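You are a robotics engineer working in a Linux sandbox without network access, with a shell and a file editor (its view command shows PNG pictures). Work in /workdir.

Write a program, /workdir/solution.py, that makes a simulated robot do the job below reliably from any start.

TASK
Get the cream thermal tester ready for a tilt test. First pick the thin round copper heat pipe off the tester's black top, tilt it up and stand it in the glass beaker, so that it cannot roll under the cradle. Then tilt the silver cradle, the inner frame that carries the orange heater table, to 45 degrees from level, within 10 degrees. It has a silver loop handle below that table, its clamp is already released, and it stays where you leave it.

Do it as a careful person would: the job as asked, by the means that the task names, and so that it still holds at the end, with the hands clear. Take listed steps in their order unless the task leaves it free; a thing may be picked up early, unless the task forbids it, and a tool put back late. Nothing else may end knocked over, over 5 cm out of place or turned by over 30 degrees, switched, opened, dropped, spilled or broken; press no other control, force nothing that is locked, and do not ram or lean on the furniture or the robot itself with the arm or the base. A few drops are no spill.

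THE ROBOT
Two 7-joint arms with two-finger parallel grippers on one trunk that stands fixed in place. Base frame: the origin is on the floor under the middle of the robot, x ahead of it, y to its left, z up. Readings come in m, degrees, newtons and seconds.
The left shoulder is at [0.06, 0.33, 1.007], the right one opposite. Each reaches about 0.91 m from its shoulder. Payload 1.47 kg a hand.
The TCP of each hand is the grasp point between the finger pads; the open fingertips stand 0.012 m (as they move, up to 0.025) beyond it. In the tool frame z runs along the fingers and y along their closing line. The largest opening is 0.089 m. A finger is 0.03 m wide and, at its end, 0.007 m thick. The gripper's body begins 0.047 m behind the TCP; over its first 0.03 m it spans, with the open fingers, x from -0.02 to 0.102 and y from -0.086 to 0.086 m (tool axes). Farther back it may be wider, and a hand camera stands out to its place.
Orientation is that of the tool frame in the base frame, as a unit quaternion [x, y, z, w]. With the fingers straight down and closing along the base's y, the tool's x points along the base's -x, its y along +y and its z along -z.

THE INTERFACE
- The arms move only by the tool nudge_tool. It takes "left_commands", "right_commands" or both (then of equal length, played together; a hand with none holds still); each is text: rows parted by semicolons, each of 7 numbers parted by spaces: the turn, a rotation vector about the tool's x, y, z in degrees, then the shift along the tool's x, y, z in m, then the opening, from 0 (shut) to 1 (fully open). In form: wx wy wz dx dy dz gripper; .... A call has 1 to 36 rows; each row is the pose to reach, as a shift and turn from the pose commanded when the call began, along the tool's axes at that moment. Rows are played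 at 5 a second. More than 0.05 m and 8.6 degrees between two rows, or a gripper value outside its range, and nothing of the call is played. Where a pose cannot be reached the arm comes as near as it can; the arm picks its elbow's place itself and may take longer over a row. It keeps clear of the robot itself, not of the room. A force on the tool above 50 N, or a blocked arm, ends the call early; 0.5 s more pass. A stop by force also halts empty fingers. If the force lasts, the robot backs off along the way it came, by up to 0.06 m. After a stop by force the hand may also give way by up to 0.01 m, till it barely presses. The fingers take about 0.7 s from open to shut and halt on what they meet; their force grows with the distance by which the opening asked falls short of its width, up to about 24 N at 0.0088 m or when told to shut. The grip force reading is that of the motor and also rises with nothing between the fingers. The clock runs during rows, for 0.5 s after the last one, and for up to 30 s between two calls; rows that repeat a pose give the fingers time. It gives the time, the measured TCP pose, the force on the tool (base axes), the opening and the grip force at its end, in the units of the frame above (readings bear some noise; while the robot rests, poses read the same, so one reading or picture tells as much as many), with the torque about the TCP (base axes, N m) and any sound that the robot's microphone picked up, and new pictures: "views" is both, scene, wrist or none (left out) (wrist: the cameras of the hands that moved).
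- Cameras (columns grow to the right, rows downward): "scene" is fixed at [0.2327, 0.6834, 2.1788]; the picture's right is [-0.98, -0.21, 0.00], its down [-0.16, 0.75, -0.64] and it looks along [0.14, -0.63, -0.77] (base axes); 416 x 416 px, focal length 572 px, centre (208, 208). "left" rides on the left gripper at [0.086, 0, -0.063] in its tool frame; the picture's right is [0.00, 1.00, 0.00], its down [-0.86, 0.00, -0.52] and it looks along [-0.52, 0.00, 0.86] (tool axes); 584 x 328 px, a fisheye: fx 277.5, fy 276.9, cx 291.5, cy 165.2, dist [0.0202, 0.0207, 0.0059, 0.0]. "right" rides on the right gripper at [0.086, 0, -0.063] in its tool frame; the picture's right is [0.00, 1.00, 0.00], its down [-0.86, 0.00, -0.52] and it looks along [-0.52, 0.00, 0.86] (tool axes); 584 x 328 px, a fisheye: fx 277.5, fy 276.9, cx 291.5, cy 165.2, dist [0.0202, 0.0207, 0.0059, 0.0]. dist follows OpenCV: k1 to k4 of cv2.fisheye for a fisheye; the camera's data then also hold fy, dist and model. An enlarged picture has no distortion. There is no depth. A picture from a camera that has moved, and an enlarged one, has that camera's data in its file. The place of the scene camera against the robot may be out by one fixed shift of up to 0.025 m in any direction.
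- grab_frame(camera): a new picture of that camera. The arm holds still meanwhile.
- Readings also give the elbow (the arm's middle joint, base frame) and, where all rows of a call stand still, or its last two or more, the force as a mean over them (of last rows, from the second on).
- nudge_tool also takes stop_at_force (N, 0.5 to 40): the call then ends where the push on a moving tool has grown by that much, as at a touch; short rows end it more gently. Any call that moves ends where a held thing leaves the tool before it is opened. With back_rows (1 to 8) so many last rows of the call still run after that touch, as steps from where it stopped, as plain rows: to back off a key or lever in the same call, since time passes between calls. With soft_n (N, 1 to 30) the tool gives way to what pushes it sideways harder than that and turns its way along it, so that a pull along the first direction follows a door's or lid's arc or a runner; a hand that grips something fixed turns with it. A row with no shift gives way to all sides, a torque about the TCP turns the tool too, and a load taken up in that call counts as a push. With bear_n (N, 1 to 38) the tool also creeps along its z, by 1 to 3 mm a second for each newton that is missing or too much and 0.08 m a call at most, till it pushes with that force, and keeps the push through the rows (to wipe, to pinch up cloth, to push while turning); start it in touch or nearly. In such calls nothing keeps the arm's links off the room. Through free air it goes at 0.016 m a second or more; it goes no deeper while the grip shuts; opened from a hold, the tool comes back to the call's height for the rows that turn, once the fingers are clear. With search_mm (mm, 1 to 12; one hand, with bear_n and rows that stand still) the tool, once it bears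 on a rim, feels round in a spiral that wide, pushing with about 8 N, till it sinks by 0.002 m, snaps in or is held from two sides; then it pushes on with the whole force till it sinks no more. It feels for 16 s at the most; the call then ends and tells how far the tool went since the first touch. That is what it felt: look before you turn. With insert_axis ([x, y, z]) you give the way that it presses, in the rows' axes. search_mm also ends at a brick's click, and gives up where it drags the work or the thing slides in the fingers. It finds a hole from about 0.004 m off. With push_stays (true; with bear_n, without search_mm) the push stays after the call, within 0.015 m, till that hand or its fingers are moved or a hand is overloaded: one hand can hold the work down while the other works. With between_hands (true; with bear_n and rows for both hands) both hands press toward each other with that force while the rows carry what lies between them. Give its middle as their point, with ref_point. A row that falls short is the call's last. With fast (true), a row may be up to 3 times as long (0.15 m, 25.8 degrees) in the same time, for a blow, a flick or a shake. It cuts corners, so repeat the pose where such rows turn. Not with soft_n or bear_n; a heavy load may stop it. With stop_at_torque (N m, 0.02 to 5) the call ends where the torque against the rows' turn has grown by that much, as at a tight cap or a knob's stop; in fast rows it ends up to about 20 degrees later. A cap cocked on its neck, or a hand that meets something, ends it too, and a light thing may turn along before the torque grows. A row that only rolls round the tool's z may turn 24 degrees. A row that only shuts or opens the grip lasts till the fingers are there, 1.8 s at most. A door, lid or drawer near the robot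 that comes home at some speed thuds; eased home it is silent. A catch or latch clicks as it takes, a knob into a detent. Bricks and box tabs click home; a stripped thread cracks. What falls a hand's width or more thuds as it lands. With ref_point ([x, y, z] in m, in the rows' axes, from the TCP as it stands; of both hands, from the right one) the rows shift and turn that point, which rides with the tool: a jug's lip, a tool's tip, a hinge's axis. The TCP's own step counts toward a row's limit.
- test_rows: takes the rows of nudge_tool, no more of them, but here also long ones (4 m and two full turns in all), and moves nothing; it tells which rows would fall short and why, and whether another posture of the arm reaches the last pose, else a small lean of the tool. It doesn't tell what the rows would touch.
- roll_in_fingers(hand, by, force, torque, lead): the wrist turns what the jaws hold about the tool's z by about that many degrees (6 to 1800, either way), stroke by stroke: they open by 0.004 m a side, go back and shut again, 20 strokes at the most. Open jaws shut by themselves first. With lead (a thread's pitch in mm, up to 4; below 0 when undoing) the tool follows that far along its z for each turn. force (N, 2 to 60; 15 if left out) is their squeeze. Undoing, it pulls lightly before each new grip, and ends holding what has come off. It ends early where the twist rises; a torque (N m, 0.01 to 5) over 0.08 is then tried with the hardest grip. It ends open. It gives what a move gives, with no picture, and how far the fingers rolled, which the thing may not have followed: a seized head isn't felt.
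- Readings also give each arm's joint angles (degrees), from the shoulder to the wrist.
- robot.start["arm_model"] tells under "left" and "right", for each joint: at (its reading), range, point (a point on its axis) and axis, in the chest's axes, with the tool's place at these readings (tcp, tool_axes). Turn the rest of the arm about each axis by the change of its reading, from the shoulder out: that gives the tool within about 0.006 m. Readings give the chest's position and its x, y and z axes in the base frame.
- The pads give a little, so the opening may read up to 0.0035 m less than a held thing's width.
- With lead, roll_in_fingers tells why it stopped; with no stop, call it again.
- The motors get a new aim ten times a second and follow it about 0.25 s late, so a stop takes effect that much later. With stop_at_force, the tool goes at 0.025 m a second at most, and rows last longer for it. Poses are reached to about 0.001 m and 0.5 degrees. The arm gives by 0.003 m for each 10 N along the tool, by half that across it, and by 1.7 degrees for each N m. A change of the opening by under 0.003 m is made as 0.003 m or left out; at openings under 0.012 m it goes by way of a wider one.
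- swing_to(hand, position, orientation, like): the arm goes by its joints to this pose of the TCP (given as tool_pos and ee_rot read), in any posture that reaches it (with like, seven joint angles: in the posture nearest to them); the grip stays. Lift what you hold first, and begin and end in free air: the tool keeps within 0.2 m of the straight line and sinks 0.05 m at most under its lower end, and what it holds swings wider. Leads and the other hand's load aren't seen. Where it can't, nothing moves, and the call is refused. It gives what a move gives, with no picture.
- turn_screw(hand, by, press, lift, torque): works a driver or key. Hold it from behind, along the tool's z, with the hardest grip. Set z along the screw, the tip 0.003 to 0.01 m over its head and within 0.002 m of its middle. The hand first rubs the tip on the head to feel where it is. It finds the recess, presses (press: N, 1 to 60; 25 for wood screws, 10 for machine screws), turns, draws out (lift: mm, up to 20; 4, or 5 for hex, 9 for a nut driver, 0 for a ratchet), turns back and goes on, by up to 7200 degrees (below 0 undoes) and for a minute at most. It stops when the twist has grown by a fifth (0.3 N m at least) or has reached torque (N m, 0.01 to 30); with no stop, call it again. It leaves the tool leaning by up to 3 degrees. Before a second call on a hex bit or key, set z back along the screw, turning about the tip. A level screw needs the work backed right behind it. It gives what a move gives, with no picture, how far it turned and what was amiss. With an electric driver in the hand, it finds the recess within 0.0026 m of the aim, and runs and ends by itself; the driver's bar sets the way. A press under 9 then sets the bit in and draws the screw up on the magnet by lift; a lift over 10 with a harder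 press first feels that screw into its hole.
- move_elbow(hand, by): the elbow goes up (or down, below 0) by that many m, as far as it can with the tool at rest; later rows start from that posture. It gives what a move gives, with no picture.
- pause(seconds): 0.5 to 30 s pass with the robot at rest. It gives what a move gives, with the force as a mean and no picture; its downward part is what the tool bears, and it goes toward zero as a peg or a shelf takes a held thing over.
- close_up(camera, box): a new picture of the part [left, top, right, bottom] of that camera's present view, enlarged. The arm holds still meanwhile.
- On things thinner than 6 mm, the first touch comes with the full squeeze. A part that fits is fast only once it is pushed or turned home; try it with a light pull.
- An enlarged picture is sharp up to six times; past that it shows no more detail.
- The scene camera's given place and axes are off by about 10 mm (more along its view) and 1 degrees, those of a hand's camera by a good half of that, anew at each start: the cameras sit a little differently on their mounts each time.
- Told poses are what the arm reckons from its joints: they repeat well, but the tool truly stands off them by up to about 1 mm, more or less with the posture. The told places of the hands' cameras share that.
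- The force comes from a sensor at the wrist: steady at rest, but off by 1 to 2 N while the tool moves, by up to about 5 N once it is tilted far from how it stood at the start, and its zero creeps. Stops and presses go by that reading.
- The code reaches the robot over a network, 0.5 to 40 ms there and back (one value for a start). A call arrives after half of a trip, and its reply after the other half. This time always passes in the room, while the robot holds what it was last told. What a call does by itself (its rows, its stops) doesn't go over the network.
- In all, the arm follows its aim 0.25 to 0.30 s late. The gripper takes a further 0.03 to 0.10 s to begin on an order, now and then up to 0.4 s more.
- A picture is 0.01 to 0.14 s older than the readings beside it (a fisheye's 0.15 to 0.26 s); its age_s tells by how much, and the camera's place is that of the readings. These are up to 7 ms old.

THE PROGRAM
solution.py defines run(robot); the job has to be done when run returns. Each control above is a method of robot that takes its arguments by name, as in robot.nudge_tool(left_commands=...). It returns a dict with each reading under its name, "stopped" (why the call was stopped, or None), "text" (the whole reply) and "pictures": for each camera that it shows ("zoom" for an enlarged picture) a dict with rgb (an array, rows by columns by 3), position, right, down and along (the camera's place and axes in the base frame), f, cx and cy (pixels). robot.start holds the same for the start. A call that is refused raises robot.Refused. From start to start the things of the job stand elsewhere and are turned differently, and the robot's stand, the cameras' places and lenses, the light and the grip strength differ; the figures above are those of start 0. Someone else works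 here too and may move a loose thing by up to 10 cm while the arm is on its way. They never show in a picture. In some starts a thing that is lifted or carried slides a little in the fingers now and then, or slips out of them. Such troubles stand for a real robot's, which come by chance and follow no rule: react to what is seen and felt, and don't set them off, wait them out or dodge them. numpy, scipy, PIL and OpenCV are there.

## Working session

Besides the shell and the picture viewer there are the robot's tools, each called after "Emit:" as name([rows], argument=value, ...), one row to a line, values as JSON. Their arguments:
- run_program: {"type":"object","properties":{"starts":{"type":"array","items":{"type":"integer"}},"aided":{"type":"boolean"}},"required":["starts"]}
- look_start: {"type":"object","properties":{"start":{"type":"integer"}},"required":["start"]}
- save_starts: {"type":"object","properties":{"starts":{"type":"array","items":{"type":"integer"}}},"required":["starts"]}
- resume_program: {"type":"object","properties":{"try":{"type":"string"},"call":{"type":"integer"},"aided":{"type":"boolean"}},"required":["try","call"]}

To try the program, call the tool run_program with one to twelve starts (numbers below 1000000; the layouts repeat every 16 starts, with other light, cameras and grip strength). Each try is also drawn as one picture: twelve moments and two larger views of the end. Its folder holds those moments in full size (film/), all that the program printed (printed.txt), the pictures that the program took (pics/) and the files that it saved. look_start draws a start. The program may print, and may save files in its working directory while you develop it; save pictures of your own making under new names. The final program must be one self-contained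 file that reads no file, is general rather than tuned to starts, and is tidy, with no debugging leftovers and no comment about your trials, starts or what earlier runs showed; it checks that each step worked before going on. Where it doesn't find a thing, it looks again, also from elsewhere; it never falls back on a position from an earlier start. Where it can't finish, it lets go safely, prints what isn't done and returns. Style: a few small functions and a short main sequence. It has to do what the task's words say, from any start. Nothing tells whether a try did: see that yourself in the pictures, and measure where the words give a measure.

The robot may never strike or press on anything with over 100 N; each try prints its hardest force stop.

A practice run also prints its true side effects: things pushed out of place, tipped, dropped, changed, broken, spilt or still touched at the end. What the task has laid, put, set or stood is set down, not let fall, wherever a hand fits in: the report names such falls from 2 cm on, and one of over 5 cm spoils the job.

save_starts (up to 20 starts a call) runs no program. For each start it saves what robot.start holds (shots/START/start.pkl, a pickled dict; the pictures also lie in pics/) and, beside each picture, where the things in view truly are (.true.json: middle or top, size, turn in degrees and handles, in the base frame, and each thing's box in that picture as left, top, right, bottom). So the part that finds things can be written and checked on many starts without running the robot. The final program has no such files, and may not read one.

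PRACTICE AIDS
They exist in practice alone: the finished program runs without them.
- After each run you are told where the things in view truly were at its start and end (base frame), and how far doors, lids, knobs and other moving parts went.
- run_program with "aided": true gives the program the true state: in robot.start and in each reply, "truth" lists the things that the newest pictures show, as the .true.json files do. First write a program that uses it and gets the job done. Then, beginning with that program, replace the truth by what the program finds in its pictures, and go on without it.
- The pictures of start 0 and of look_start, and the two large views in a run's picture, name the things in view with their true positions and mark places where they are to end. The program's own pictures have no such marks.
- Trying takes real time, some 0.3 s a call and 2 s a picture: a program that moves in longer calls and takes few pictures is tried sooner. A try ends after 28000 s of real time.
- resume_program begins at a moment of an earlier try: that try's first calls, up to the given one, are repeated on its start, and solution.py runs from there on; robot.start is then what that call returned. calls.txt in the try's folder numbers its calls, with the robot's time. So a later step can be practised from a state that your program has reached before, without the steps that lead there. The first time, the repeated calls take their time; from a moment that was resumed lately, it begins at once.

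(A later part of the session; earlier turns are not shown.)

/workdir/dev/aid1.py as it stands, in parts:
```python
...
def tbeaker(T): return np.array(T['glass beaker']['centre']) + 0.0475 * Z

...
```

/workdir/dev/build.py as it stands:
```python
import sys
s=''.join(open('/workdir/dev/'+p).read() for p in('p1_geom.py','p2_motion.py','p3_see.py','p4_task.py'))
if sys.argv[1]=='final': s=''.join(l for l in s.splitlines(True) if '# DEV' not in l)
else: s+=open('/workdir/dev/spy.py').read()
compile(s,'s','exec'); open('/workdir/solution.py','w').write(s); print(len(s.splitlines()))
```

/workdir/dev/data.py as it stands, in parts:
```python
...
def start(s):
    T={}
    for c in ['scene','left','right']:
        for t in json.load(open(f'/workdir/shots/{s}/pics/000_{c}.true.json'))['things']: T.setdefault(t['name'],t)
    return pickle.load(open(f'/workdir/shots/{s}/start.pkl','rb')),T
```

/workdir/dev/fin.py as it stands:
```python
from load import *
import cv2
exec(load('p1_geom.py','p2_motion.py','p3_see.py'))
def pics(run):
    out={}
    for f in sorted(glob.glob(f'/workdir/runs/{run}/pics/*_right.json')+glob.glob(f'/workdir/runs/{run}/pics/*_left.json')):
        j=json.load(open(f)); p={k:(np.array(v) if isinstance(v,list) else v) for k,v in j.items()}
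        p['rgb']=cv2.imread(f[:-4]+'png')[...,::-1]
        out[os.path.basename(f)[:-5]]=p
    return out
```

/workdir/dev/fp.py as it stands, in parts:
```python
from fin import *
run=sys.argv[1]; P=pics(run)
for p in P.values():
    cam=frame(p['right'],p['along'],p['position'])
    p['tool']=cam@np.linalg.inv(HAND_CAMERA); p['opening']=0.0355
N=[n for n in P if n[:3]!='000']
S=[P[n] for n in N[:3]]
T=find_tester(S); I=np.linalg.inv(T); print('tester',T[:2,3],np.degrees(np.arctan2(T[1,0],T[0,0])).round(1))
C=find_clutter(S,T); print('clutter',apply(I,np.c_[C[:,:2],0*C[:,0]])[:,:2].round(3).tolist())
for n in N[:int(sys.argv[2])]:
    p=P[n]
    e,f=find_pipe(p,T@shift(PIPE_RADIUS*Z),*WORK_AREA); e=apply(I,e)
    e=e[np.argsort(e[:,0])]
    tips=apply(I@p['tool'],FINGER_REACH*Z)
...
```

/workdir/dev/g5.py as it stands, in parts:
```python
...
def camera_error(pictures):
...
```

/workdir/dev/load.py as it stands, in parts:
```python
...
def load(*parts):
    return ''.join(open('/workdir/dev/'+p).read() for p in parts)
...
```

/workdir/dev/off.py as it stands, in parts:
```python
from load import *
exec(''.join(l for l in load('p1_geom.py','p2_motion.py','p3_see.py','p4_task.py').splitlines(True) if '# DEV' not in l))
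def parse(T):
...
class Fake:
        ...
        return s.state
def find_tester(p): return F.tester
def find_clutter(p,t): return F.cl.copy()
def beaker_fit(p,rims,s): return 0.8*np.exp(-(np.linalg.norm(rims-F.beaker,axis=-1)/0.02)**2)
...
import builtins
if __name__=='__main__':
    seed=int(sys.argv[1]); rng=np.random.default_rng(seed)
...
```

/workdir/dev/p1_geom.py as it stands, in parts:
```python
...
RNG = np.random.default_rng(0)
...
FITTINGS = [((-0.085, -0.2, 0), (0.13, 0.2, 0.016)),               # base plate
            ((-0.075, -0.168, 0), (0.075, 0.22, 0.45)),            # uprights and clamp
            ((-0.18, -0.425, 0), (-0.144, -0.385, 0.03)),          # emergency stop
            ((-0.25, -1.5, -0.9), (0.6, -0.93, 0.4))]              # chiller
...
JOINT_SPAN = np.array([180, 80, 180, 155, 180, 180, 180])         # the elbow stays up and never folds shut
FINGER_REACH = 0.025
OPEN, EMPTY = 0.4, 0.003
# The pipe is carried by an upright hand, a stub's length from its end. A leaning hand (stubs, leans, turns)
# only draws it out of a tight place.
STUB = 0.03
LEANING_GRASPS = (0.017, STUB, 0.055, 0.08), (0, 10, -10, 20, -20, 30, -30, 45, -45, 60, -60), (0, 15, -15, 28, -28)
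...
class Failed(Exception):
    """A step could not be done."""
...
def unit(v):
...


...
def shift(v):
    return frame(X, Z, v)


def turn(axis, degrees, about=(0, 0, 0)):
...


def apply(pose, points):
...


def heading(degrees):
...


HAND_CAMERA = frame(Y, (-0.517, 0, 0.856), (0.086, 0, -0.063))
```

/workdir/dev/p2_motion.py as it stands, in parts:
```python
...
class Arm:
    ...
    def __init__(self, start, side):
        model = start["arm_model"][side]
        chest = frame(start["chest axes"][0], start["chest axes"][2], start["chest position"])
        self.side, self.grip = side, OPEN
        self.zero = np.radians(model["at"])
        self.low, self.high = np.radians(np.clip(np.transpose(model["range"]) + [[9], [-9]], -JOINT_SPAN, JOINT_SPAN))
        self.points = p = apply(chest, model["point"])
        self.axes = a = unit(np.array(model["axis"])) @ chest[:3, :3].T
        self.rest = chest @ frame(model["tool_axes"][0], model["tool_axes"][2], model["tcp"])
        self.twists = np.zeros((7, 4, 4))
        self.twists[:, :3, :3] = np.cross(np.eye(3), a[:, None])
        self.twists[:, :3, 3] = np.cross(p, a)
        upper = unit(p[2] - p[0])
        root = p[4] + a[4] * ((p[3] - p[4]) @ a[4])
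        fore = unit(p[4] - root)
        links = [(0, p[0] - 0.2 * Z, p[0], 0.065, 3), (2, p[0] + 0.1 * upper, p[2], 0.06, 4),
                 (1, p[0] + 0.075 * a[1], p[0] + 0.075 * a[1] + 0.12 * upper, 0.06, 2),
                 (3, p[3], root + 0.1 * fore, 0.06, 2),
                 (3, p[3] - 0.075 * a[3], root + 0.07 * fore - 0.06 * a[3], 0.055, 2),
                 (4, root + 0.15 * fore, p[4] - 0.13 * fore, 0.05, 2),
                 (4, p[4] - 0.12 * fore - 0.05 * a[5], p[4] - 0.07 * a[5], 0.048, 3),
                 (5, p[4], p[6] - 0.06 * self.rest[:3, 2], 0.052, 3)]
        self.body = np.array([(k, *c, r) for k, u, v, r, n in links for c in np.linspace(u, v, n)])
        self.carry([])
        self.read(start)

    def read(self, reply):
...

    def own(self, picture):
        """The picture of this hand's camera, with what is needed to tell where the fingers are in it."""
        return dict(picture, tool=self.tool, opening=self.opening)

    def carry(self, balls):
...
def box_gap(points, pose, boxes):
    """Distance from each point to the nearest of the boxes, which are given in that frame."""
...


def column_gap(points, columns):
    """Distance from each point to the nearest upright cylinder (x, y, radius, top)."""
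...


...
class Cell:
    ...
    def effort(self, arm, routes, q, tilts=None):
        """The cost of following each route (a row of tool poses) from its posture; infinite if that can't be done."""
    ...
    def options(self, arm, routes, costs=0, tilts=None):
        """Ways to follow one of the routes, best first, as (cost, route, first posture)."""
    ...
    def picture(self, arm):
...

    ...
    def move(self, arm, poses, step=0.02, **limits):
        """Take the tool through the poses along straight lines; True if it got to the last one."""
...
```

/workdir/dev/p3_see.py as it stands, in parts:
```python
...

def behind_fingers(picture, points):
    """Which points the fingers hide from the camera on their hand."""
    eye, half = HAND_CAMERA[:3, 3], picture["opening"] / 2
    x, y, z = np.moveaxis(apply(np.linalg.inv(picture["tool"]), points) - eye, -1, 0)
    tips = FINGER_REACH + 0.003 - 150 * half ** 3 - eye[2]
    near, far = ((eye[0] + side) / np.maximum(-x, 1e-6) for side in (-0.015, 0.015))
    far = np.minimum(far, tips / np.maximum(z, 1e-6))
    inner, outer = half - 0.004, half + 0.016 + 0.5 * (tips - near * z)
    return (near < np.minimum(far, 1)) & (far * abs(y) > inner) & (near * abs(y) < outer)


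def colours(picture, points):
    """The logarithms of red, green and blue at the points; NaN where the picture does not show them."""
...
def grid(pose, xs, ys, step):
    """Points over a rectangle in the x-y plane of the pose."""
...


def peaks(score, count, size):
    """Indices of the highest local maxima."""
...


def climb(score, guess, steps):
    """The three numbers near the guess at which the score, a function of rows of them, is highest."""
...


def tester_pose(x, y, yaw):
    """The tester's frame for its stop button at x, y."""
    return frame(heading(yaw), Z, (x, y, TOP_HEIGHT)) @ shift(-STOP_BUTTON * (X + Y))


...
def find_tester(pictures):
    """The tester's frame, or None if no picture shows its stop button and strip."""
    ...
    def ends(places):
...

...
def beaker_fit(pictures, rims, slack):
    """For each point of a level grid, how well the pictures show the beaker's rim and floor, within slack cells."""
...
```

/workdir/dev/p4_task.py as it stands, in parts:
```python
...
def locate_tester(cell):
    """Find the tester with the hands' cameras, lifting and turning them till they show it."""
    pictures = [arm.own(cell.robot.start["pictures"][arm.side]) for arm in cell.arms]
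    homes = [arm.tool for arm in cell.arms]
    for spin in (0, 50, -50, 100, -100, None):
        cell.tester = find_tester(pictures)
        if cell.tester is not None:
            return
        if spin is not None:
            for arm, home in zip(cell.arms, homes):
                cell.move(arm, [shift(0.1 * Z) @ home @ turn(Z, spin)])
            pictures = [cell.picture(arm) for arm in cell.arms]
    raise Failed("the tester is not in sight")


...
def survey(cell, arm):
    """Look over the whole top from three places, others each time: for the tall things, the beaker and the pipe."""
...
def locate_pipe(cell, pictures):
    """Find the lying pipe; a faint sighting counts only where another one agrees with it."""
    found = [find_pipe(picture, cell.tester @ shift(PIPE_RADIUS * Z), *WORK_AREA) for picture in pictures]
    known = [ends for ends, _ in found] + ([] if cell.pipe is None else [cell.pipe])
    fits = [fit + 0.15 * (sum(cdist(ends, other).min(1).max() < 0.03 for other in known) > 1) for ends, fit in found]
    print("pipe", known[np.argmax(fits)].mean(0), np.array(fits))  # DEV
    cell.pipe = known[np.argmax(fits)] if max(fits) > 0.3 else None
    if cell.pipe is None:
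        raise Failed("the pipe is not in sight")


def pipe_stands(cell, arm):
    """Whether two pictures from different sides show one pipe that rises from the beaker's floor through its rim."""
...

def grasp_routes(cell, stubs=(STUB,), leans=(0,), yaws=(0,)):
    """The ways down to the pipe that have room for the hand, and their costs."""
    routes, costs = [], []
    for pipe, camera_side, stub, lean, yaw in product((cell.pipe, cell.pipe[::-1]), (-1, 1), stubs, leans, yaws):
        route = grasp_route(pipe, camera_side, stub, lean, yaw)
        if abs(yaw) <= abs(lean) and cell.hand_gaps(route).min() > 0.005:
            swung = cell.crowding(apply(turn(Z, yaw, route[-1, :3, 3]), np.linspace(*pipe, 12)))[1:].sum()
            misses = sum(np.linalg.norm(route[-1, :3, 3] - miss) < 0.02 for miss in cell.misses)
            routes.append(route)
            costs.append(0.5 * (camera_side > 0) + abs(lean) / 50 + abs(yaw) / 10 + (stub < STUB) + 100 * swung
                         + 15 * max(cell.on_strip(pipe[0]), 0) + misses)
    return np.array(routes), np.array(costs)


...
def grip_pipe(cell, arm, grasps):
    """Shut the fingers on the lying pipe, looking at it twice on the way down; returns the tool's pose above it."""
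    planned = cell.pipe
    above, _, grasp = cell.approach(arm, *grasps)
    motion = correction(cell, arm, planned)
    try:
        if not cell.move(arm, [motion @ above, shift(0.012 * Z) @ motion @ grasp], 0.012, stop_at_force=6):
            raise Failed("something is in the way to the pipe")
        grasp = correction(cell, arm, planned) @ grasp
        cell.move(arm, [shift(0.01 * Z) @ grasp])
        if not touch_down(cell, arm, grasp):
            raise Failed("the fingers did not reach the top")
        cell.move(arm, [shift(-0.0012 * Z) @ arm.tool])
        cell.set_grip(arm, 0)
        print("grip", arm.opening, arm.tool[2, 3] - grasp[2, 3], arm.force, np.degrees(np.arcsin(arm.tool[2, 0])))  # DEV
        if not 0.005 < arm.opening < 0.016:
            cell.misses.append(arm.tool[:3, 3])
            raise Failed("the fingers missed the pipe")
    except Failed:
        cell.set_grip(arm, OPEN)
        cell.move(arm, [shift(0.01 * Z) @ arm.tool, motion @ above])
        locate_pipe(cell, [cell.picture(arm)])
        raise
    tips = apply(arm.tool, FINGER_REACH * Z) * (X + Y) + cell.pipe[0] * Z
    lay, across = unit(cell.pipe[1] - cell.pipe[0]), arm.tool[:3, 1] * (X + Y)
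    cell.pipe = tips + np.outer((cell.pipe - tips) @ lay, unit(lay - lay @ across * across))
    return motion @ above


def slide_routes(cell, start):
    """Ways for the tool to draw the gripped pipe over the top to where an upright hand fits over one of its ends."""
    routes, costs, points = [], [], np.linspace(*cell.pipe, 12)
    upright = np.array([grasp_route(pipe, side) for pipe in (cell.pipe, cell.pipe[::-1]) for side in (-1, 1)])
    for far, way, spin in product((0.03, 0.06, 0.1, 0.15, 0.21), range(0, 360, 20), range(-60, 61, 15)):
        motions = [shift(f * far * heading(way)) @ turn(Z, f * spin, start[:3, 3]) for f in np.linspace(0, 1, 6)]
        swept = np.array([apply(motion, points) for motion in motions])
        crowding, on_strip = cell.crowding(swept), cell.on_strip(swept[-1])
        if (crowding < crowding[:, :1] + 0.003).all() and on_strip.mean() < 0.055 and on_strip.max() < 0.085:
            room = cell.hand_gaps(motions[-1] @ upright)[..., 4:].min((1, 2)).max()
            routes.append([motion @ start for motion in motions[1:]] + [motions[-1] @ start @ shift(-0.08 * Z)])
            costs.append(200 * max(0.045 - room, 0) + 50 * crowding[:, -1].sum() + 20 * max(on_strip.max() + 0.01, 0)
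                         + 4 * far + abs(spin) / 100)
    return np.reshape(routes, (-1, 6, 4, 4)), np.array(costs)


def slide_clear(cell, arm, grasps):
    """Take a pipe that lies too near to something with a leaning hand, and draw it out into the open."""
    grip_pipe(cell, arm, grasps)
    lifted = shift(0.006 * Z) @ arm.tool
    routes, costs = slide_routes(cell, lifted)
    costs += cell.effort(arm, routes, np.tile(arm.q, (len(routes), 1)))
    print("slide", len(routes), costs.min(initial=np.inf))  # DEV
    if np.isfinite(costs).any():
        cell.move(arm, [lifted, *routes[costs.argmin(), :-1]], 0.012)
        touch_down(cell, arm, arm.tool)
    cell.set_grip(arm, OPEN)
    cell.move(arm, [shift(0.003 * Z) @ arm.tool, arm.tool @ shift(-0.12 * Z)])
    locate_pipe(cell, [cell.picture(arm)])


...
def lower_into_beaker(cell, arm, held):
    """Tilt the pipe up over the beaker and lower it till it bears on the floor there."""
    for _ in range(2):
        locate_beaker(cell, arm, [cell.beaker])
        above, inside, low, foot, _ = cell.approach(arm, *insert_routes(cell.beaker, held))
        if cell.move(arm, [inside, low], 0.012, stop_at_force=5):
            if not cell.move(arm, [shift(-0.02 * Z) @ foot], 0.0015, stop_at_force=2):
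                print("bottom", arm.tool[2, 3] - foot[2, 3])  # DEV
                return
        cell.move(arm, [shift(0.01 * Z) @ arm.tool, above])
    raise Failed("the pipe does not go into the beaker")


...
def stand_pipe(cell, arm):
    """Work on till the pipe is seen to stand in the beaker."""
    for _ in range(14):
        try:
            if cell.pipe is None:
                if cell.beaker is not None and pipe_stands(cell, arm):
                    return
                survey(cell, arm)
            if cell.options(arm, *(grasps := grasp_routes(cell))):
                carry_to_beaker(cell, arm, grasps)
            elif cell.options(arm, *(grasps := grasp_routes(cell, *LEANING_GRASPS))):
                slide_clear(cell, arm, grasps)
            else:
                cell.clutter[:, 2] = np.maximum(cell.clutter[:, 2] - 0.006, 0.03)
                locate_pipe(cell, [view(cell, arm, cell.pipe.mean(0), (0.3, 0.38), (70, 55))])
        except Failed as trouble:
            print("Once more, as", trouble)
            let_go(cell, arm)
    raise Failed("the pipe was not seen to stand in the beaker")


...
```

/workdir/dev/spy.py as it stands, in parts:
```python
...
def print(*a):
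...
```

View /workdir/v/m.png

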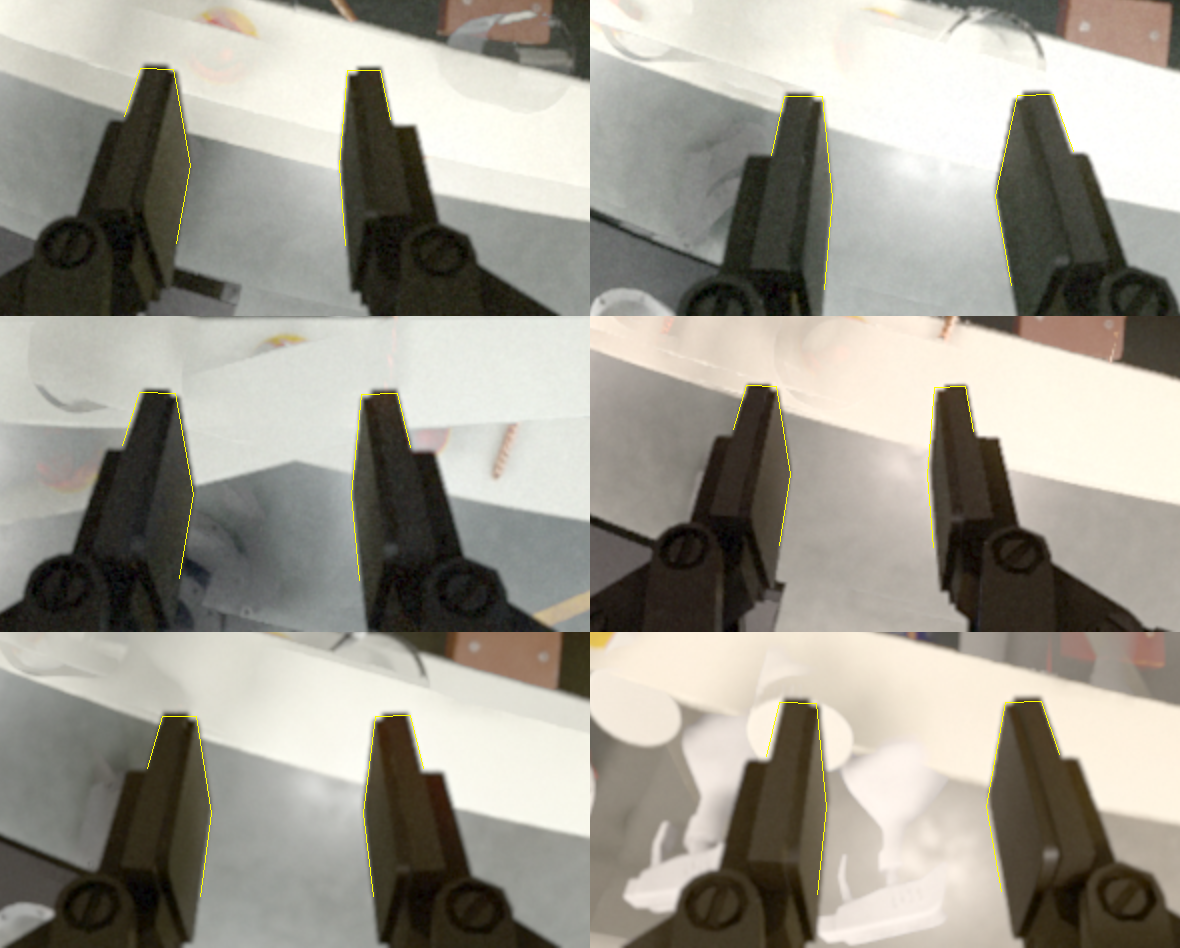

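```bash
cd /workdir/dev; export OMP_NUM_THREADS=1; cat > g6.py <<'E'
from g5 import *
for run,P,C,T in D:
    e,f=camera_error(P)
    for p,Tr,tag in C:
        if tag=='locate_beaker' and 'glass beaker' in Tr:
            B=tbeaker(Tr); q=dict(p,position=p['position']+p['tool'][:3,:3]@e)
            rims=grid(shift(B),(-.07,.07),(-.07,.07),0.0015); f2=beaker_fit([q],rims,3); d=rims[peaks(f2,1,3)[0]]-B
            a=np.radians(Tr['glass beaker']['yaw']); 
            if np.linalg.norm(d)>0.007: print(run,(1000*d).round(0),'%.2f'%f2.max(),'o%.3f'%p['opening'],'spout %.0f'%(1000*d@[np.cos(a),np.sin(a),0]),(1000*(B-p['position'])).round())
E
python3 g6.py
```

```text
016_start49 [37. 25.  0.] 0.05 o0.036 spout -32 [-286. -203. -235.]
017_start51 [-13. -35.   0.] 0.28 o0.007 spout -23 [ -37.   -8. -198.]
017_start60 [10.  1.  0.] 0.26 o0.035 spout 9 [  45.  151. -257.]
017_start60 [-70.  29.   0.] 0.00 o0.035 spout -59 [   2. -251. -198.]
017_start60 [-70. -70.   0.] 0.00 o0.035 spout -87 [  50. -355. -198.]
017_start60 [ 2. 17.  0.] 0.40 o0.035 spout 7 [  -7. -277. -199.]
017_start60 [-1. 16.  0.] 0.15 o0.035 spout 3 [  50. -422. -198.]
017_start60 [ 8. -2.  0.] 0.28 o0.035 spout 7 [  47.  161. -257.]
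017_start60 [-32.  70.   0.] 0.00 o0.035 spout -12 [   2. -242. -198.]
017_start60 [-70. -70.   0.] 0.00 o0.035 spout -87 [  51. -363. -199.]
017_start60 [ 1. 13.  0.] 0.41 o0.035 spout 4 [ -11. -272. -199.]
017_start60 [4. 8. 0.] 0.43 o0.035 spout 6 [ -54. -320. -198.]
017_start60 [ 1. 23.  0.] 0.39 o0.035 spout 7 [  27. -417. -198.]
017_start60 [ 1. 10.  0.] 0.39 o0.035 spout 3 [  -7. -271. -198.]
017_start60 [ 2. 11.  0.] 0.43 o0.035 spout 5 [  27. -310. -199.]
017_start60 [ 4. 10.  0.] 0.41 o0.035 spout 6 [ -35. -284. -198.]
017_start60 [ 1. 11.  0.] 0.47 o0.035 spout 4 [  28. -308. -198.]
017_start60 [ 5. 10.  0.] 0.45 o0.035 spout 7 [ -62. -314. -198.]
017_start60 [2. 8. 0.] 0.20 o0.035 spout 4 [  25. -235. -199.]
017_start60 [4. 8. 0.] 0.40 o0.035 spout 6 [ -28. -284. -198.]
017_start60 [2. 8. 0.] 0.44 o0.035 spout 4 [ -60. -319. -198.]
017_start60 [1. 8. 0.] 0.40 o0.035 spout 3 [ -10. -276. -198.]
017_start60 [11. 16.  0.] 0.11 o0.035 spout 15 [-108. -390. -198.]
018_start38 [-29. -11.   0.] 0.49 o0.008 spout 31 [ -30.  -21. -198.]
```

```bash
cd /workdir/dev; export OMP_NUM_THREADS=1; python3 fp.py 027_start162 14; cat ../runs/027_start162/printed.txt; cat off5.py | head -40
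```

```text
tester [ 0.593 -0.356] -44.8
clutter [[0.031, -0.455], [0.091, -0.37]]
009 11 -304 169 -282 f0.68 cam -234 -565 413 tips -148 -588 328 lean 2
011 8 -293 167 -273 f0.30 cam -262 -391 414 tips -173 -391 329 lean 2
013 8 -282 167 -264 f0.65 cam -243 -249 414 tips -155 -250 328 lean 2
017 16 -289 176 -272 f0.68 cam -90 -260 288 tips -59 -298 175 lean 25
020 25 -298 184 -274 f0.65 cam -34 -258 357 tips -8 -312 250 lean 30
027 25 -291 184 -276 f0.60 cam 196 -188 143 tips 102 -258 110 lean 30
030 26 -295 184 -267 f0.48 cam 152 -224 53 tips 53 -289 20 lean 30
042 100 -312 198 -186 f0.53 cam 217 -156 121 tips 146 -250 87 lean 30
044 96 -320 195 -194 f0.53 cam 237 -135 190 tips 176 -214 118 lean 10
047 97 -317 196 -191 f0.50 cam 222 -159 86 tips 160 -238 15 lean 10
058 122 -310 222 -185 f0.50 cam 260 -131 182 tips 199 -210 110 lean 10
061 127 -308 224 -181 f0.48 cam 255 -141 204 tips 202 -209 117 lean 0
064 203 23 216 -137 f0.17 cam 255 -141 99 tips 203 -209 11 lean 0
067 142 -352 241 -227 f0.34 cam 255 -141 205 tips 203 -209 117 lean 0
Once more, as the pipe is not in sight
Once more, as something is in the way to the pipe
Not done: standing the pipe in the beaker and tilting the cradle (the pipe was not seen to stand in the beaker).
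import sys,os
src=open('/workdir/dev/off.py').read().split("if __name__")[0].replace("        s.put(hand,np.radians(like));","        s.j2.append(abs(like[1])); s.put(hand,np.radians(like));").replace("s.held=None; s.ev=[]","s.j2=[]; s.held=None; s.ev=[]")
exec(src)
JOINT_SPAN[1]=float(sys.argv[1])
_fw=_C.find_way
def fw(s,arm,goal):
    w=_fw(s,arm,goal)
    if w is None:
        f=sys._getframe(3); F.ev.append('NOWAY(%s %s)'%(f.f_code.co_name,arm.side[0]))
        if os.environ.get('V'): builtins.print('   ',f.f_code.co_name,np.degrees(arm.q).round(),np.degrees(goal).round(),s.gaps(arm,[arm.q,goal]).min(1))
    return w
_C.find_way=fw
_op=_C.options
def op(s,arm,*a):
    o=_op(s,arm,*a)
    f=sys._getframe(1)
    if f.f_code.co_name=='approach' and not o: F.ev.append('NOOPT(%s %s)'%(f.f_back.f_code.co_name,arm.side[0]))
    if f.f_code.co_name=='<lambda>': F.ev.append('%s:%d/%.1f'%(arm.side[0],len(o),o[0][0] if o else 99))
    return o
_C.options=op
for n in map(int,sys.argv[3:]):
  for seed in range(int(sys.argv[2])):
    RNG=np.random.default_rng(seed); t0=time.time(); F=Fake(n); run(F)
    builtins.print(n,seed,F.n,'low',int((np.array(F.j2)>62).sum()),round(max(F.j2)),*F.ev[:22],round(time.time()-t0),flush=True)
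```

```bash
cd /workdir/dev; export OMP_NUM_THREADS=1; python3 - <<'E'
import re
def sub(f,a,b):
    s=open(f).read(); assert s.count(a)==1,(f,a,s.count(a)); open(f,'w').write(s.replace(a,b))
sub('p1_geom.py','''FINGER_REACH = 0.025
''','''FINGER_REACH = 0.025
# A finger's outline as the hand's camera sees it, from the pad's far edge round the tip; y counts from the pad.
FINGER_OUTLINE = np.array([(-15, 0, 0), (-15, 0, 22.5), (15, 0, 22.5), (15, 7, 22.5), (15, 7, 8)]) / 1000
''')
sub('p2_motion.py','''self.side, self.grip = side, OPEN
''','''self.side, self.grip, self.camera_error = side, OPEN, np.zeros(3)
''')
sub('p2_motion.py','''        """The picture of this hand's camera, with what is needed to tell where the fingers are in it."""
        return dict(picture, tool=self.tool, opening=self.opening)
''','''        """The picture of this hand's camera, with its corrected place and with where the fingers are."""
        return shifted(dict(picture, tool=self.tool, opening=self.opening), self.camera_error)
''')
sub('p3_see.py','''def behind_fingers(picture, points):
    """Which points the fingers hide from the camera on their hand."""
    eye, half = HAND_CAMERA[:3, 3], picture["opening"] / 2
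    x, y, z = np.moveaxis(apply(np.linalg.inv(picture["tool"]), points) - eye, -1, 0)
''','''def shifted(picture, error):
    """The picture with its camera's place corrected along the tool's axes."""
    return dict(picture, position=picture["position"] + picture["tool"][:3, :3] @ error)


def behind_fingers(picture, points):
    """Which points the fingers hide from the camera on their hand."""
    eye, half = HAND_CAMERA[:3, 3], picture["opening"] / 2
    x, y, z = np.moveaxis(apply(np.linalg.inv(picture["tool"]), points) - eye, -1, 0)
''')
sub('p3_see.py','''def tester_pose(x, y, yaw):''','''def find_camera_error(pictures):
    """How far a hand's camera sits from its told place, by the outline of the fingers: dark in all its pictures."""
    def fit(errors):
        seen = points - (errors @ tool[:3, :3].T)[:, None, None, None]
        steps = [colours(brightest, seen + d * outward) - colours(brightest, seen - d * outward)
                 for d in (0.0006, 0.0015, 0.003)]
        return np.nan_to_num(np.clip(steps, -0.5, 0.5))[:, 1].mean((0, 2, 3, 4))

    brightest = dict(pictures[0], rgb=np.max([picture["rgb"] for picture in pictures], 0))
    tool, sides = brightest.pop("tool"), np.reshape((1, -1), (2, 1, 1))
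    corners = apply(tool, (FINGER_OUTLINE + brightest["opening"] / 2 * Y) * (X + sides * Y + Z))
    points = np.linspace(corners[:, :-1], corners[:, 1:], 8)
    outward = sides * unit(np.cross(np.diff(corners, axis=1), points - brightest["position"]))
    error = climb(fit, np.zeros(3), 0.003)
    print("camera", error, fit(error[None]))  # DEV
    return error * (fit(error[None])[0] > 0.3)


def tester_pose(x, y, yaw):''')
sub('p4_task.py','''    tester = find_tester(pictures)
    cell.tester = cell.tester if tester is None else tester
    print(''','''    error = find_camera_error(pictures)
    arm.camera_error, pictures = arm.camera_error + error, [shifted(picture, error) for picture in pictures]
    tester = find_tester(pictures)
    cell.tester = cell.tester if tester is None else tester
    print(''')
sub('p4_task.py','''def grasp_routes(cell, stubs=(STUB,), leans=(0,), yaws=(0,)):
    """The ways down to the pipe that have room for the hand, and their costs."""
    routes, costs = [], []
    for pipe, camera_side, stub, lean, yaw in product((cell.pipe, cell.pipe[::-1]), (-1, 1), stubs, leans, yaws):''','''def grasp_routes(cell, ends, stubs=(STUB,), leans=(0,), yaws=(0,)):
    """The ways down to a pipe with these ends that have room for the hand, and their costs."""
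    routes, costs = [], []
    for pipe, camera_side, stub, lean, yaw in product((ends, ends[::-1]), (-1, 1), stubs, leans, yaws):''')
sub('p4_task.py','''            raise Failed("something is in the way to the pipe")''','''            cell.beaker = None
            raise Failed("something is in the way to the pipe")''')
sub('p4_task.py','''            if cell.pipe is None:
                if cell.beaker is not None and pipe_stands(cell, arm):
                    return
                survey(cell, arm)
            if cell.options(arm, *(grasps := grasp_routes(cell))):''','''            if cell.pipe is None and cell.beaker is not None and pipe_stands(cell, arm):
                return
            if cell.pipe is None or cell.beaker is None:
                survey(cell, arm)
            if cell.options(arm, *(grasps := grasp_routes(cell, cell.pipe))):''')
sub('p4_task.py','grasp_routes(cell, *LEANING_GRASPS)','grasp_routes(cell, cell.pipe, *LEANING_GRASPS)')
sub('p4_task.py','''    if np.isfinite(costs).any():
        cell.move(arm, [lifted, *routes[costs.argmin(), :-1]], 0.012)
''','''    routes, held = routes[np.argsort(costs)[:np.isfinite(costs).sum()]], apply(np.linalg.inv(lifted), cell.pipe)
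    in_reach = (route for route in routes[:200:2] if cell.options(arm, *grasp_routes(cell, apply(route[-2], held))))
    if len(routes):
        cell.move(arm, [lifted, *next(in_reach, routes[0])[:-1]], 0.012)
''')
sub('p4_task.py','shift(-0.02 * Z) @ foot], 0.0015','shift(-0.015 * Z) @ foot], 0.0015')
s=open('off.py').read()
s=s.replace("def find_tester(p): return F.tester","def find_tester(p): return F.tester\ndef find_camera_error(p): return np.zeros(3)")
open('off.py','w').write(s)
E
cat > off7.py <<'E'
import sys,os
src=open('/workdir/dev/off.py').read().split("if __name__")[0]
if os.environ.get('OLD'): src=src.replace("load('p1_geom.py','p2_motion.py','p3_see.py','p4_task.py')","load('old/final_v23.py')")
exec(src)
def tilt_cradle(c): pass
def pipe_stands(c,a): return F.standing
def one(n,seed,place=None):
    global F,RNG
    rng=np.random.default_rng(1000*seed+n); RNG=np.random.default_rng(seed); t0=time.time(); F=Fake(n)
    if place is not None: F.pipe=apply(F.tester,np.c_[np.reshape(place,(2,2)),[0.004]*2])
    while place is None:
        c=F.pipe.mean(0); p=apply(turn(Z,rng.uniform(-17,17),c),F.pipe)+rng.uniform(0.05,0.1)*heading(rng.uniform(0,360)); pts=np.linspace(*p,20); loc=apply(np.linalg.inv(F.tester),pts)
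        if min(box_gap(pts,F.tester,FITTINGS).min(),column_gap(pts,[*F.cl,(*F.beaker[:2],0.0355,2)]).min())>0.012 and loc[:,0].min()>-0.205: F.pipe=p; break
    loc=apply(np.linalg.inv(F.tester),F.pipe)[:,:2].ravel()
    run(F); builtins.print(n,seed,loc.round(3).tolist(),F.n,*F.ev,round(time.time()-t0),flush=True)
if __name__=='__main__':
    if sys.argv[1]=='p':
        for seed in range(3): one(int(sys.argv[2]),seed,eval(sys.argv[3]))
    else:
        for seed in range(int(sys.argv[1]),int(sys.argv[2])):
            for n in [int(a) for a in sys.argv[3:]] or range(16): one(n,seed)
E
OLD=1 python3 off7.py p 2 "[.02,-.295,.178,-.272]" & python3 off7.py p 2 "[.02,-.295,.178,-.272]" > o1.txt; wait; cat o1.txt
```

```text
2 0 [0.02, -0.295, 0.178, -0.272] 23 slide 0.03 slide 0.03 slide 0.03 carry OK 0  13
2 1 [0.02, -0.295, 0.178, -0.272] 27 slide 0.03 slide 0.02 slide 0.03 carry OK 0  13
2 2 [0.02, -0.295, 0.178, -0.272] 26 slide 0.03 slide 0.03 slide 0.03 carry OK 0  13
2 0 [0.02, -0.295, 0.178, -0.272] 23 slide 0.03 carry OK 0  8
2 1 [0.02, -0.295, 0.178, -0.272] 24 slide 0.03 carry OK 0  9
2 2 [0.02, -0.295, 0.178, -0.272] 26 slide 0.03 carry OK 0  8
```

```bash
cd /workdir/dev; export OMP_NUM_THREADS=1; cat > g7.py <<'E'
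exec(open('off7.py').read().split("if __name__=='__main__':\n    if sys")[0])
_gp=grip_pipe
def grip_pipe(c,a,g):
    r=_gp(c,a,g); t=np.linalg.inv(c.tester)@a.tool; builtins.print('grip at',t[:3,3].round(3),'z',t[:3,2].round(2),'x',t[:3,0].round(2),np.degrees(a.q).round()); return r
_sr=slide_routes
def slide_routes(c,start):
    R,C=_sr(c,start); a=c.arms[1]; E=c.effort(a,R,np.tile(a.q,(len(R),1))); held=apply(np.linalg.inv(start),c.pipe); I=np.linalg.inv(c.tester)
    builtins.print(len(R),np.isfinite(E).sum()); rows=[]
    for k in np.argsort(C+E)[:np.isfinite(E).sum()]:
        p=apply(R[k,-2],held); o=c.options(a,*grasp_routes(c,p)); rows.append((C[k]+E[k]+(o[0][0] if o else 99),C[k],E[k],*apply(I,p)[:,:2].ravel()))
    builtins.print(np.array(rows[:6]).round(2)); builtins.print(np.array(sorted(rows)[:6]).round(2)); return R,C
one(2,0,[.02,-.295,.178,-.272])
E
python3 g7.py
```

```text
grip at [ 0.108 -0.28   0.027] z [-0.31 -0.14 -0.94] x [ 0.86  0.37 -0.34] [-21.  26. -18.  87.   2.  88. -17.]
220 18
[[105.89   0.12   6.77   0.05  -0.3    0.2   -0.24]
 [106.04   0.12   6.92   0.06  -0.31   0.2   -0.25]
 [106.1    0.12   6.98   0.05  -0.29   0.19  -0.23]
 [106.56   0.27   7.29   0.06  -0.32   0.19  -0.22]
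 [106.58   0.27   7.31   0.04  -0.27   0.2   -0.25]
 [106.62   0.12   7.5    0.04  -0.29   0.19  -0.22]]
[[ 16.63   0.27   7.81   0.02  -0.26   0.18  -0.24]
 [ 21.53   3.27  10.88   0.01  -0.34   0.13  -0.24]
 [ 23.8    4.84   9.67   0.    -0.3    0.15  -0.23]
 [105.89   0.12   6.77   0.05  -0.3    0.2   -0.24]
 [106.04   0.12   6.92   0.06  -0.31   0.2   -0.25]
 [106.1    0.12   6.98   0.05  -0.29   0.19  -0.23]]
grip at [ 0.052 -0.258  0.023] z [-0. -0. -1.] x [ 0.99  0.14 -0.  ] [-25.  -0.  -8. 123.  -0.  57.   3.]
2 0 [0.02, -0.295, 0.178, -0.272] 27 slide 0.03 carry OK 0  10
```

```bash
cd /workdir/dev; export OMP_NUM_THREADS=1; python3 - <<'E'
def sub(f,a,b):
    s=open(f).read(); assert s.count(a)==1,(f,a,s.count(a)); open(f,'w').write(s.replace(a,b))
sub('p4_task.py','routes[:200:2]','routes[:120]')
sub('p4_task.py','''range(0, 360, 20), range(-60, 61, 15)):
        motions = [shift(f * far * heading(way)) @ turn(Z, f * spin, start[:3, 3]) for f in np.linspace(0, 1, 6)]
''','''ways, range(-60, 61, 15)):
        motions = [shift(f * far * way) @ turn(Z, f * spin, start[:3, 3]) for f in np.linspace(0, 1, 6)]
''')
sub('p4_task.py','''    for far, way, spin in product(''','''    ways = heading(np.arange(0, 360, 15)) @ cell.tester[:3, :3].T
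    for far, way, spin in product(''')
E
python3 g7.py; (OLD=1 timeout 550 python3 off7.py 1 6 > o1.txt &  timeout 550 python3 off7.py 1 6 > o2.txt; wait); wc -l o1.txt o2.txt; for f in o1.txt o2.txt; do echo $f; grep -E "Not|!|slide.*slide" $f | cut -c1-200; done
```

```text
grip at [ 0.108 -0.28   0.027] z [-0.31 -0.14 -0.94] x [ 0.86  0.37 -0.34] [-21.  26. -18.  87.   2.  88. -17.]
304 27
[[105.91   0.12   6.79   0.05  -0.3    0.2   -0.24]
 [105.91   0.12   6.79   0.05  -0.31   0.2   -0.24]
 [106.1    0.12   6.98   0.05  -0.29   0.19  -0.23]
 [106.39   0.34   7.04   0.07  -0.33   0.19  -0.23]
 [106.47   0.12   7.35   0.04  -0.29   0.19  -0.23]
 [106.58   0.27   7.31   0.04  -0.27   0.2   -0.25]]
[[16.61  0.27  7.93  0.02 -0.26  0.18 -0.24]
 [16.81  0.27  7.59  0.03 -0.26  0.19 -0.24]
 [21.92  3.79 10.84  0.01 -0.34  0.13 -0.24]
 [23.2   4.65  9.73 -0.   -0.3   0.15 -0.24]
 [25.21  5.01  9.59  0.   -0.29  0.15 -0.23]
 [25.78  4.69  9.38  0.01 -0.29  0.16 -0.23]]
grip at [ 0.057 -0.259  0.023] z [-0. -0. -1.] x [ 0.99  0.14 -0.  ] [-21.   1. -13. 122.   0.  58.   3.]
2 0 [0.02, -0.295, 0.178, -0.272] 23 slide 0.03 carry OK 0  11
  80 o1.txt
  80 o2.txt
 160 total
o1.txt
8 1 [0.065, -0.299, 0.21, -0.23] 29 slide 0.03 slide 0.03 carry OK 0  10
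11 1 [-0.149, -0.136, -0.12, 0.022] 29 slide 0.03 slide 0.03 carry OK 0  12
8 3 [0.001, -0.308, 0.153, -0.259] 25 slide 0.06 slide 0.03 slide 0.03 carry OK 0  15
11 3 [-0.099, -0.173, -0.105, -0.014] 26 Not done: standing the pipe in the beaker and tilting the cr 22
8 5 [0.003, -0.304, 0.16, -0.274] 31 slide 0.07 slide 0.04 slide 0.03 carry OK 0  13
o2.txt
11 3 [-0.099, -0.173, -0.105, -0.014] 26 Not done: standing the pipe in the beaker and tilting the cr 21
```

```bash
cd /workdir/dev; python3 build.py dev; awk 'length>120 && !/# DEV/' p*.py
```

```text
1002
```

Emit:
run_program(starts=[168,162,129,125])

```text
start 168: the program crashed; ended at 27 s after 18 calls; force stops 0; side effects: none; picture: runs/031_start168/film.png
truly, at the start (base frame, m): round heat pipe middle [0.373, -0.564, 0.914], turned -36.0 degrees; glass beaker middle [0.093, -0.643, 0.959], turned -3.0 degrees; tester tilting cradle middle [0.522, -0.351, 1.227], turned to -0.0 degrees (shut 0.0, open 90.0); tester cold plate ram middle [0.516, -0.358, 1.346], slid to 0.0 (shut 0.0, open 0.093)
truly, at the end (base frame, m): round heat pipe middle [0.373, -0.564, 0.914], turned -36.0 degrees; glass beaker middle [0.093, -0.643, 0.959], turned -3.0 degrees; tester tilting cradle middle [0.522, -0.351, 1.227], turned to -0.0 degrees (shut 0.0, open 90.0); tester cold plate ram middle [0.516, -0.358, 1.346], slid to 0.0 (shut 0.0, open 0.093); alcohol spray bottle trigger middle [0.29, -0.738, 1.115], turned to -0.0 degrees (shut 0.0, open 20.0); thermal tester emergency stop middle [0.117, -0.534, 0.934], slid to 0.0 (shut 0.0, open 0.008); lid middle [0.219, -0.721, 1.016], turned 170.0 degrees; alcohol spray bottle middle [0.304, -0.707, 1.035], turned 65.0 degrees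; grease tub middle [0.219, -0.721, 0.966], turned 170.0 degrees
truly, parts that move: tester tilting cradle turns from 0 (shut) to 90 (open) degrees: -0 at the start, -0 to -0 on the way, -0 at the end; tester cold plate ram slides from 0 (shut) to 93 (open) mm: 0 at the start, 0 to 0 on the way, 0 at the end; thermal tester emergency stop slides from 0 (shut) to 8 (open) mm: 0 at the start, 0 to 0 on the way, 0 at the end; alcohol spray bottle trigger turns from 0 (shut) to 20 (open) degrees: -0 at the start, -0 to -0 on the way, -0 at the end
Traceback (most recent call last):
  File "solution.py", line 1001, in run
    try: _run(S)
         ~~~~^^^
  File "solution.py", line 950, in run
    stand_pipe(cell, right)
    ~~~~~~~~~~^^^^^^^^^^^^^
  File "solution.py", line 859, in stand_pipe
    survey(cell, arm)
    ~~~~~~^^^^^^^^^^^
  File "solution.py", line 640, in survey
    error = find_camera_error(pictures)
  File "solution.py", line 459, in find_camera_error
    error = climb(fit, np.zeros(3), 0.003)
  File "solution.py", line 441, in climb
    tries = guess + scale * np.array(steps) * list(product((0, -1, 1, -2, 2), repeat=3))
                    ~~~~~~~~~~~~~~~~~~~~~~~~^~~~~~~~~~~~~~~~~~~~~~~~~~~~~~~~~~~~~~~~~~~~
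TypeError: can't multiply sequence by non-int of type 'numpy.float64'

start 162: the program crashed; ended at 15 s after 11 calls; force stops 0; side effects: none; picture: runs/031_start162/film.png
truly, at the start (base frame, m): round heat pipe middle [0.46, -0.63, 0.914], turned 142.0 degrees; glass beaker middle [0.381, -0.502, 0.957], turned 178.0 degrees; tester tilting cradle middle [0.592, -0.351, 1.227], turned to -0.0 degrees (shut 0.0, open 90.0); tester cold plate ram middle [0.586, -0.358, 1.346], slid to 0.0 (shut 0.0, open 0.093)
truly, at the end (base frame, m): round heat pipe middle [0.46, -0.63, 0.914], turned 142.0 degrees; glass beaker middle [0.381, -0.502, 0.957], turned 178.0 degrees; tester tilting cradle middle [0.592, -0.351, 1.227], turned to -0.0 degrees (shut 0.0, open 90.0); tester cold plate ram middle [0.586, -0.358, 1.346], slid to 0.0 (shut 0.0, open 0.093); alcohol spray bottle trigger middle [0.361, -0.738, 1.115], turned to -0.0 degrees (shut 0.0, open 20.0); thermal tester emergency stop middle [0.187, -0.534, 0.934], slid to 0.0 (shut 0.0, open 0.008); lid middle [0.29, -0.721, 1.016], turned 170.0 degrees; alcohol spray bottle middle [0.375, -0.707, 1.035], turned 65.0 degrees; grease tub middle [0.29, -0.721, 0.966], turned 170.0 degrees; thermal tester stop button middle [0.488, -0.233, 0.913], slid to -0.0 (shut 0.0, open 0.004)
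truly, parts that move: tester tilting cradle turns from 0 (shut) to 90 (open) degrees: -0 at the start, -0 to -0 on the way, -0 at the end; tester cold plate ram slides from 0 (shut) to 93 (open) mm: 0 at the start, 0 to 0 on the way, 0 at the end; alcohol spray bottle trigger turns from 0 (shut) to 20 (open) degrees: -0 at the start, -0 to -0 on the way, -0 at the end; thermal tester emergency stop slides from 0 (shut) to 8 (open) mm: 0 at the start, 0 to 0 on the way, 0 at the end; thermal tester stop button slides from 0 (shut) to 4 (open) mm: -0 at the start, -0 to -0 on the way, -0 at the end
Traceback (most recent call last):
  File "solution.py", line 1001, in run
    try: _run(S)
         ~~~~^^^
  File "solution.py", line 950, in run
    stand_pipe(cell, right)
    ~~~~~~~~~~^^^^^^^^^^^^^
  File "solution.py", line 859, in stand_pipe
    survey(cell, arm)
    ~~~~~~^^^^^^^^^^^
  File "solution.py", line 640, in survey
    error = find_camera_error(pictures)
  File "solution.py", line 459, in find_camera_error
    error = climb(fit, np.zeros(3), 0.003)
  File "solution.py", line 441, in climb
    tries = guess + scale * np.array(steps) * list(product((0, -1, 1, -2, 2), repeat=3))
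                    ~~~~~~~~~~~~~~~~~~~~~~~~^~~~~~~~~~~~~~~~~~~~~~~~~~~~~~~~~~~~~~~~~~~~
TypeError: can't multiply sequence by non-int of type 'numpy.float64'

start 129: the program crashed; ended at 16 s after 12 calls; force stops 0; side effects: none; picture: runs/031_start129/film.png
truly, at the start (base frame, m): round heat pipe middle [0.627, -0.288, 0.914], turned -98.0 degrees; glass beaker middle [0.494, -0.329, 0.959], turned -103.0 degrees; tester tilting cradle middle [0.667, 0.171, 1.227], turned to -0.0 degrees (shut 0.0, open 90.0); thermal tester emergency stop middle [0.51, -0.245, 0.934], slid to 0.0 (shut 0.0, open 0.008); thermal tester start button middle [0.51, 0.3, 0.913], slid to -0.0 (shut 0.0, open 0.004); thermal tester stop button middle [0.51, 0.18, 0.913], slid to -0.0 (shut 0.0, open 0.004); tester cold plate ram middle [0.668, 0.161, 1.346], slid to 0.0 (shut 0.0, open 0.093); lid middle [0.715, -0.305, 1.016], turned -145.0 degrees
truly, at the end (base frame, m): round heat pipe middle [0.627, -0.288, 0.914], turned -98.0 degrees; glass beaker middle [0.494, -0.329, 0.959], turned -103.0 degrees; tester tilting cradle middle [0.667, 0.171, 1.227], turned to -0.0 degrees (shut 0.0, open 90.0); thermal tester emergency stop middle [0.51, -0.245, 0.934], slid to 0.0 (shut 0.0, open 0.008); alcohol spray bottle trigger middle [0.777, -0.267, 1.115], turned to -0.0 degrees (shut 0.0, open 20.0); lid middle [0.715, -0.305, 1.016], turned -145.0 degrees; tester cold plate ram middle [0.668, 0.161, 1.346], slid to 0.0 (shut 0.0, open 0.093); alcohol spray bottle middle [0.765, -0.235, 1.035], turned 110.0 degrees; grease tub middle [0.715, -0.305, 0.966], turned -145.0 degrees
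truly, parts that move: tester tilting cradle turns from 0 (shut) to 90 (open) degrees: -0 at the start, -0 to -0 on the way, -0 at the end; thermal tester emergency stop slides from 0 (shut) to 8 (open) mm: 0 at the start, 0 to 0 on the way, 0 at the end; thermal tester start button slides from 0 (shut) to 4 (open) mm: -0 at the start, -0 to -0 on the way, -0 at the end; thermal tester stop button slides from 0 (shut) to 4 (open) mm: -0 at the start, -0 to -0 on the way, -0 at the end; tester cold plate ram slides from 0 (shut) to 93 (open) mm: 0 at the start, 0 to 0 on the way, 0 at the end; alcohol spray bottle trigger turns from 0 (shut) to 20 (open) degrees: -0 at the start, -0 to -0 on the way, -0 at the end
Traceback (most recent call last):
  File "solution.py", line 1001, in run
    try: _run(S)
         ~~~~^^^
  File "solution.py", line 950, in run
    stand_pipe(cell, right)
    ~~~~~~~~~~^^^^^^^^^^^^^
  File "solution.py", line 859, in stand_pipe
    survey(cell, arm)
    ~~~~~~^^^^^^^^^^^
  File "solution.py", line 640, in survey
    error = find_camera_error(pictures)
  File "solution.py", line 459, in find_camera_error
    error = climb(fit, np.zeros(3), 0.003)
  File "solution.py", line 441, in climb
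    tries = guess + scale * np.array(steps) * list(product((0, -1, 1, -2, 2), repeat=3))
                    ~~~~~~~~~~~~~~~~~~~~~~~~^~~~~~~~~~~~~~~~~~~~~~~~~~~~~~~~~~~~~~~~~~~~
TypeError: can't multiply sequence by non-int of type 'numpy.float64'

start 125: the program crashed; ended at 15 s after 12 calls; force stops 0; side effects: none; picture: runs/031_start125/film.png
truly, at the start (base frame, m): round heat pipe middle [0.441, -0.037, 0.916], turned -24.0 degrees; glass beaker middle [0.409, -0.262, 0.959], turned 171.0 degrees; tester tilting cradle middle [0.567, 0.221, 1.227], turned to -0.0 degrees (shut 0.0, open 90.0); tester cold plate ram middle [0.568, 0.211, 1.346], slid to 0.0 (shut 0.0, open 0.093); thermal tester emergency stop middle [0.41, -0.195, 0.934], slid to 0.0 (shut 0.0, open 0.008); lid middle [0.615, -0.255, 1.016], turned -145.0 degrees; alcohol spray bottle trigger middle [0.677, -0.217, 1.115], turned to -0.0 degrees (shut 0.0, open 20.0); grease tub middle [0.615, -0.255, 0.966], turned -145.0 degrees; alcohol spray bottle middle [0.665, -0.185, 1.035], turned 110.0 degrees; insulating block middle [0.495, -0.6, 0.925], turned -82.0 degrees
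truly, at the end (base frame, m): round heat pipe middle [0.441, -0.037, 0.916], turned -24.0 degrees; glass beaker middle [0.409, -0.262, 0.959], turned 171.0 degrees; tester tilting cradle middle [0.567, 0.221, 1.227], turned to -0.0 degrees (shut 0.0, open 90.0); tester cold plate ram middle [0.568, 0.211, 1.346], slid to 0.0 (shut 0.0, open 0.093); alcohol spray bottle trigger middle [0.677, -0.217, 1.115], turned to -0.0 degrees (shut 0.0, open 20.0); thermal tester emergency stop middle [0.41, -0.195, 0.934], slid to 0.0 (shut 0.0, open 0.008); lid middle [0.615, -0.255, 1.016], turned -145.0 degrees; alcohol spray bottle middle [0.665, -0.185, 1.035], turned 110.0 degrees; grease tub middle [0.615, -0.255, 0.966], turned -145.0 degrees
truly, parts that move: tester tilting cradle turns from 0 (shut) to 90 (open) degrees: -0 at the start, -0 to -0 on the way, -0 at the end; tester cold plate ram slides from 0 (shut) to 93 (open) mm: 0 at the start, 0 to 0 on the way, 0 at the end; thermal tester emergency stop slides from 0 (shut) to 8 (open) mm: 0 at the start, 0 to 0 on the way, 0 at the end; alcohol spray bottle trigger turns from 0 (shut) to 20 (open) degrees: -0 at the start, -0 to -0 on the way, -0 at the end
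Traceback (most recent call last):
  File "solution.py", line 1001, in run
    try: _run(S)
         ~~~~^^^
  File "solution.py", line 950, in run
    stand_pipe(cell, right)
    ~~~~~~~~~~^^^^^^^^^^^^^
  File "solution.py", line 859, in stand_pipe
    survey(cell, arm)
    ~~~~~~^^^^^^^^^^^
  File "solution.py", line 640, in survey
    error = find_camera_error(pictures)
  File "solution.py", line 459, in find_camera_error
    error = climb(fit, np.zeros(3), 0.003)
  File "solution.py", line 441, in climb
    tries = guess + scale * np.array(steps) * list(product((0, -1, 1, -2, 2), repeat=3))
                    ~~~~~~~~~~~~~~~~~~~~~~~~^~~~~~~~~~~~~~~~~~~~~~~~~~~~~~~~~~~~~~~~~~~~
TypeError: can't multiply sequence by non-int of type 'numpy.float64'
```

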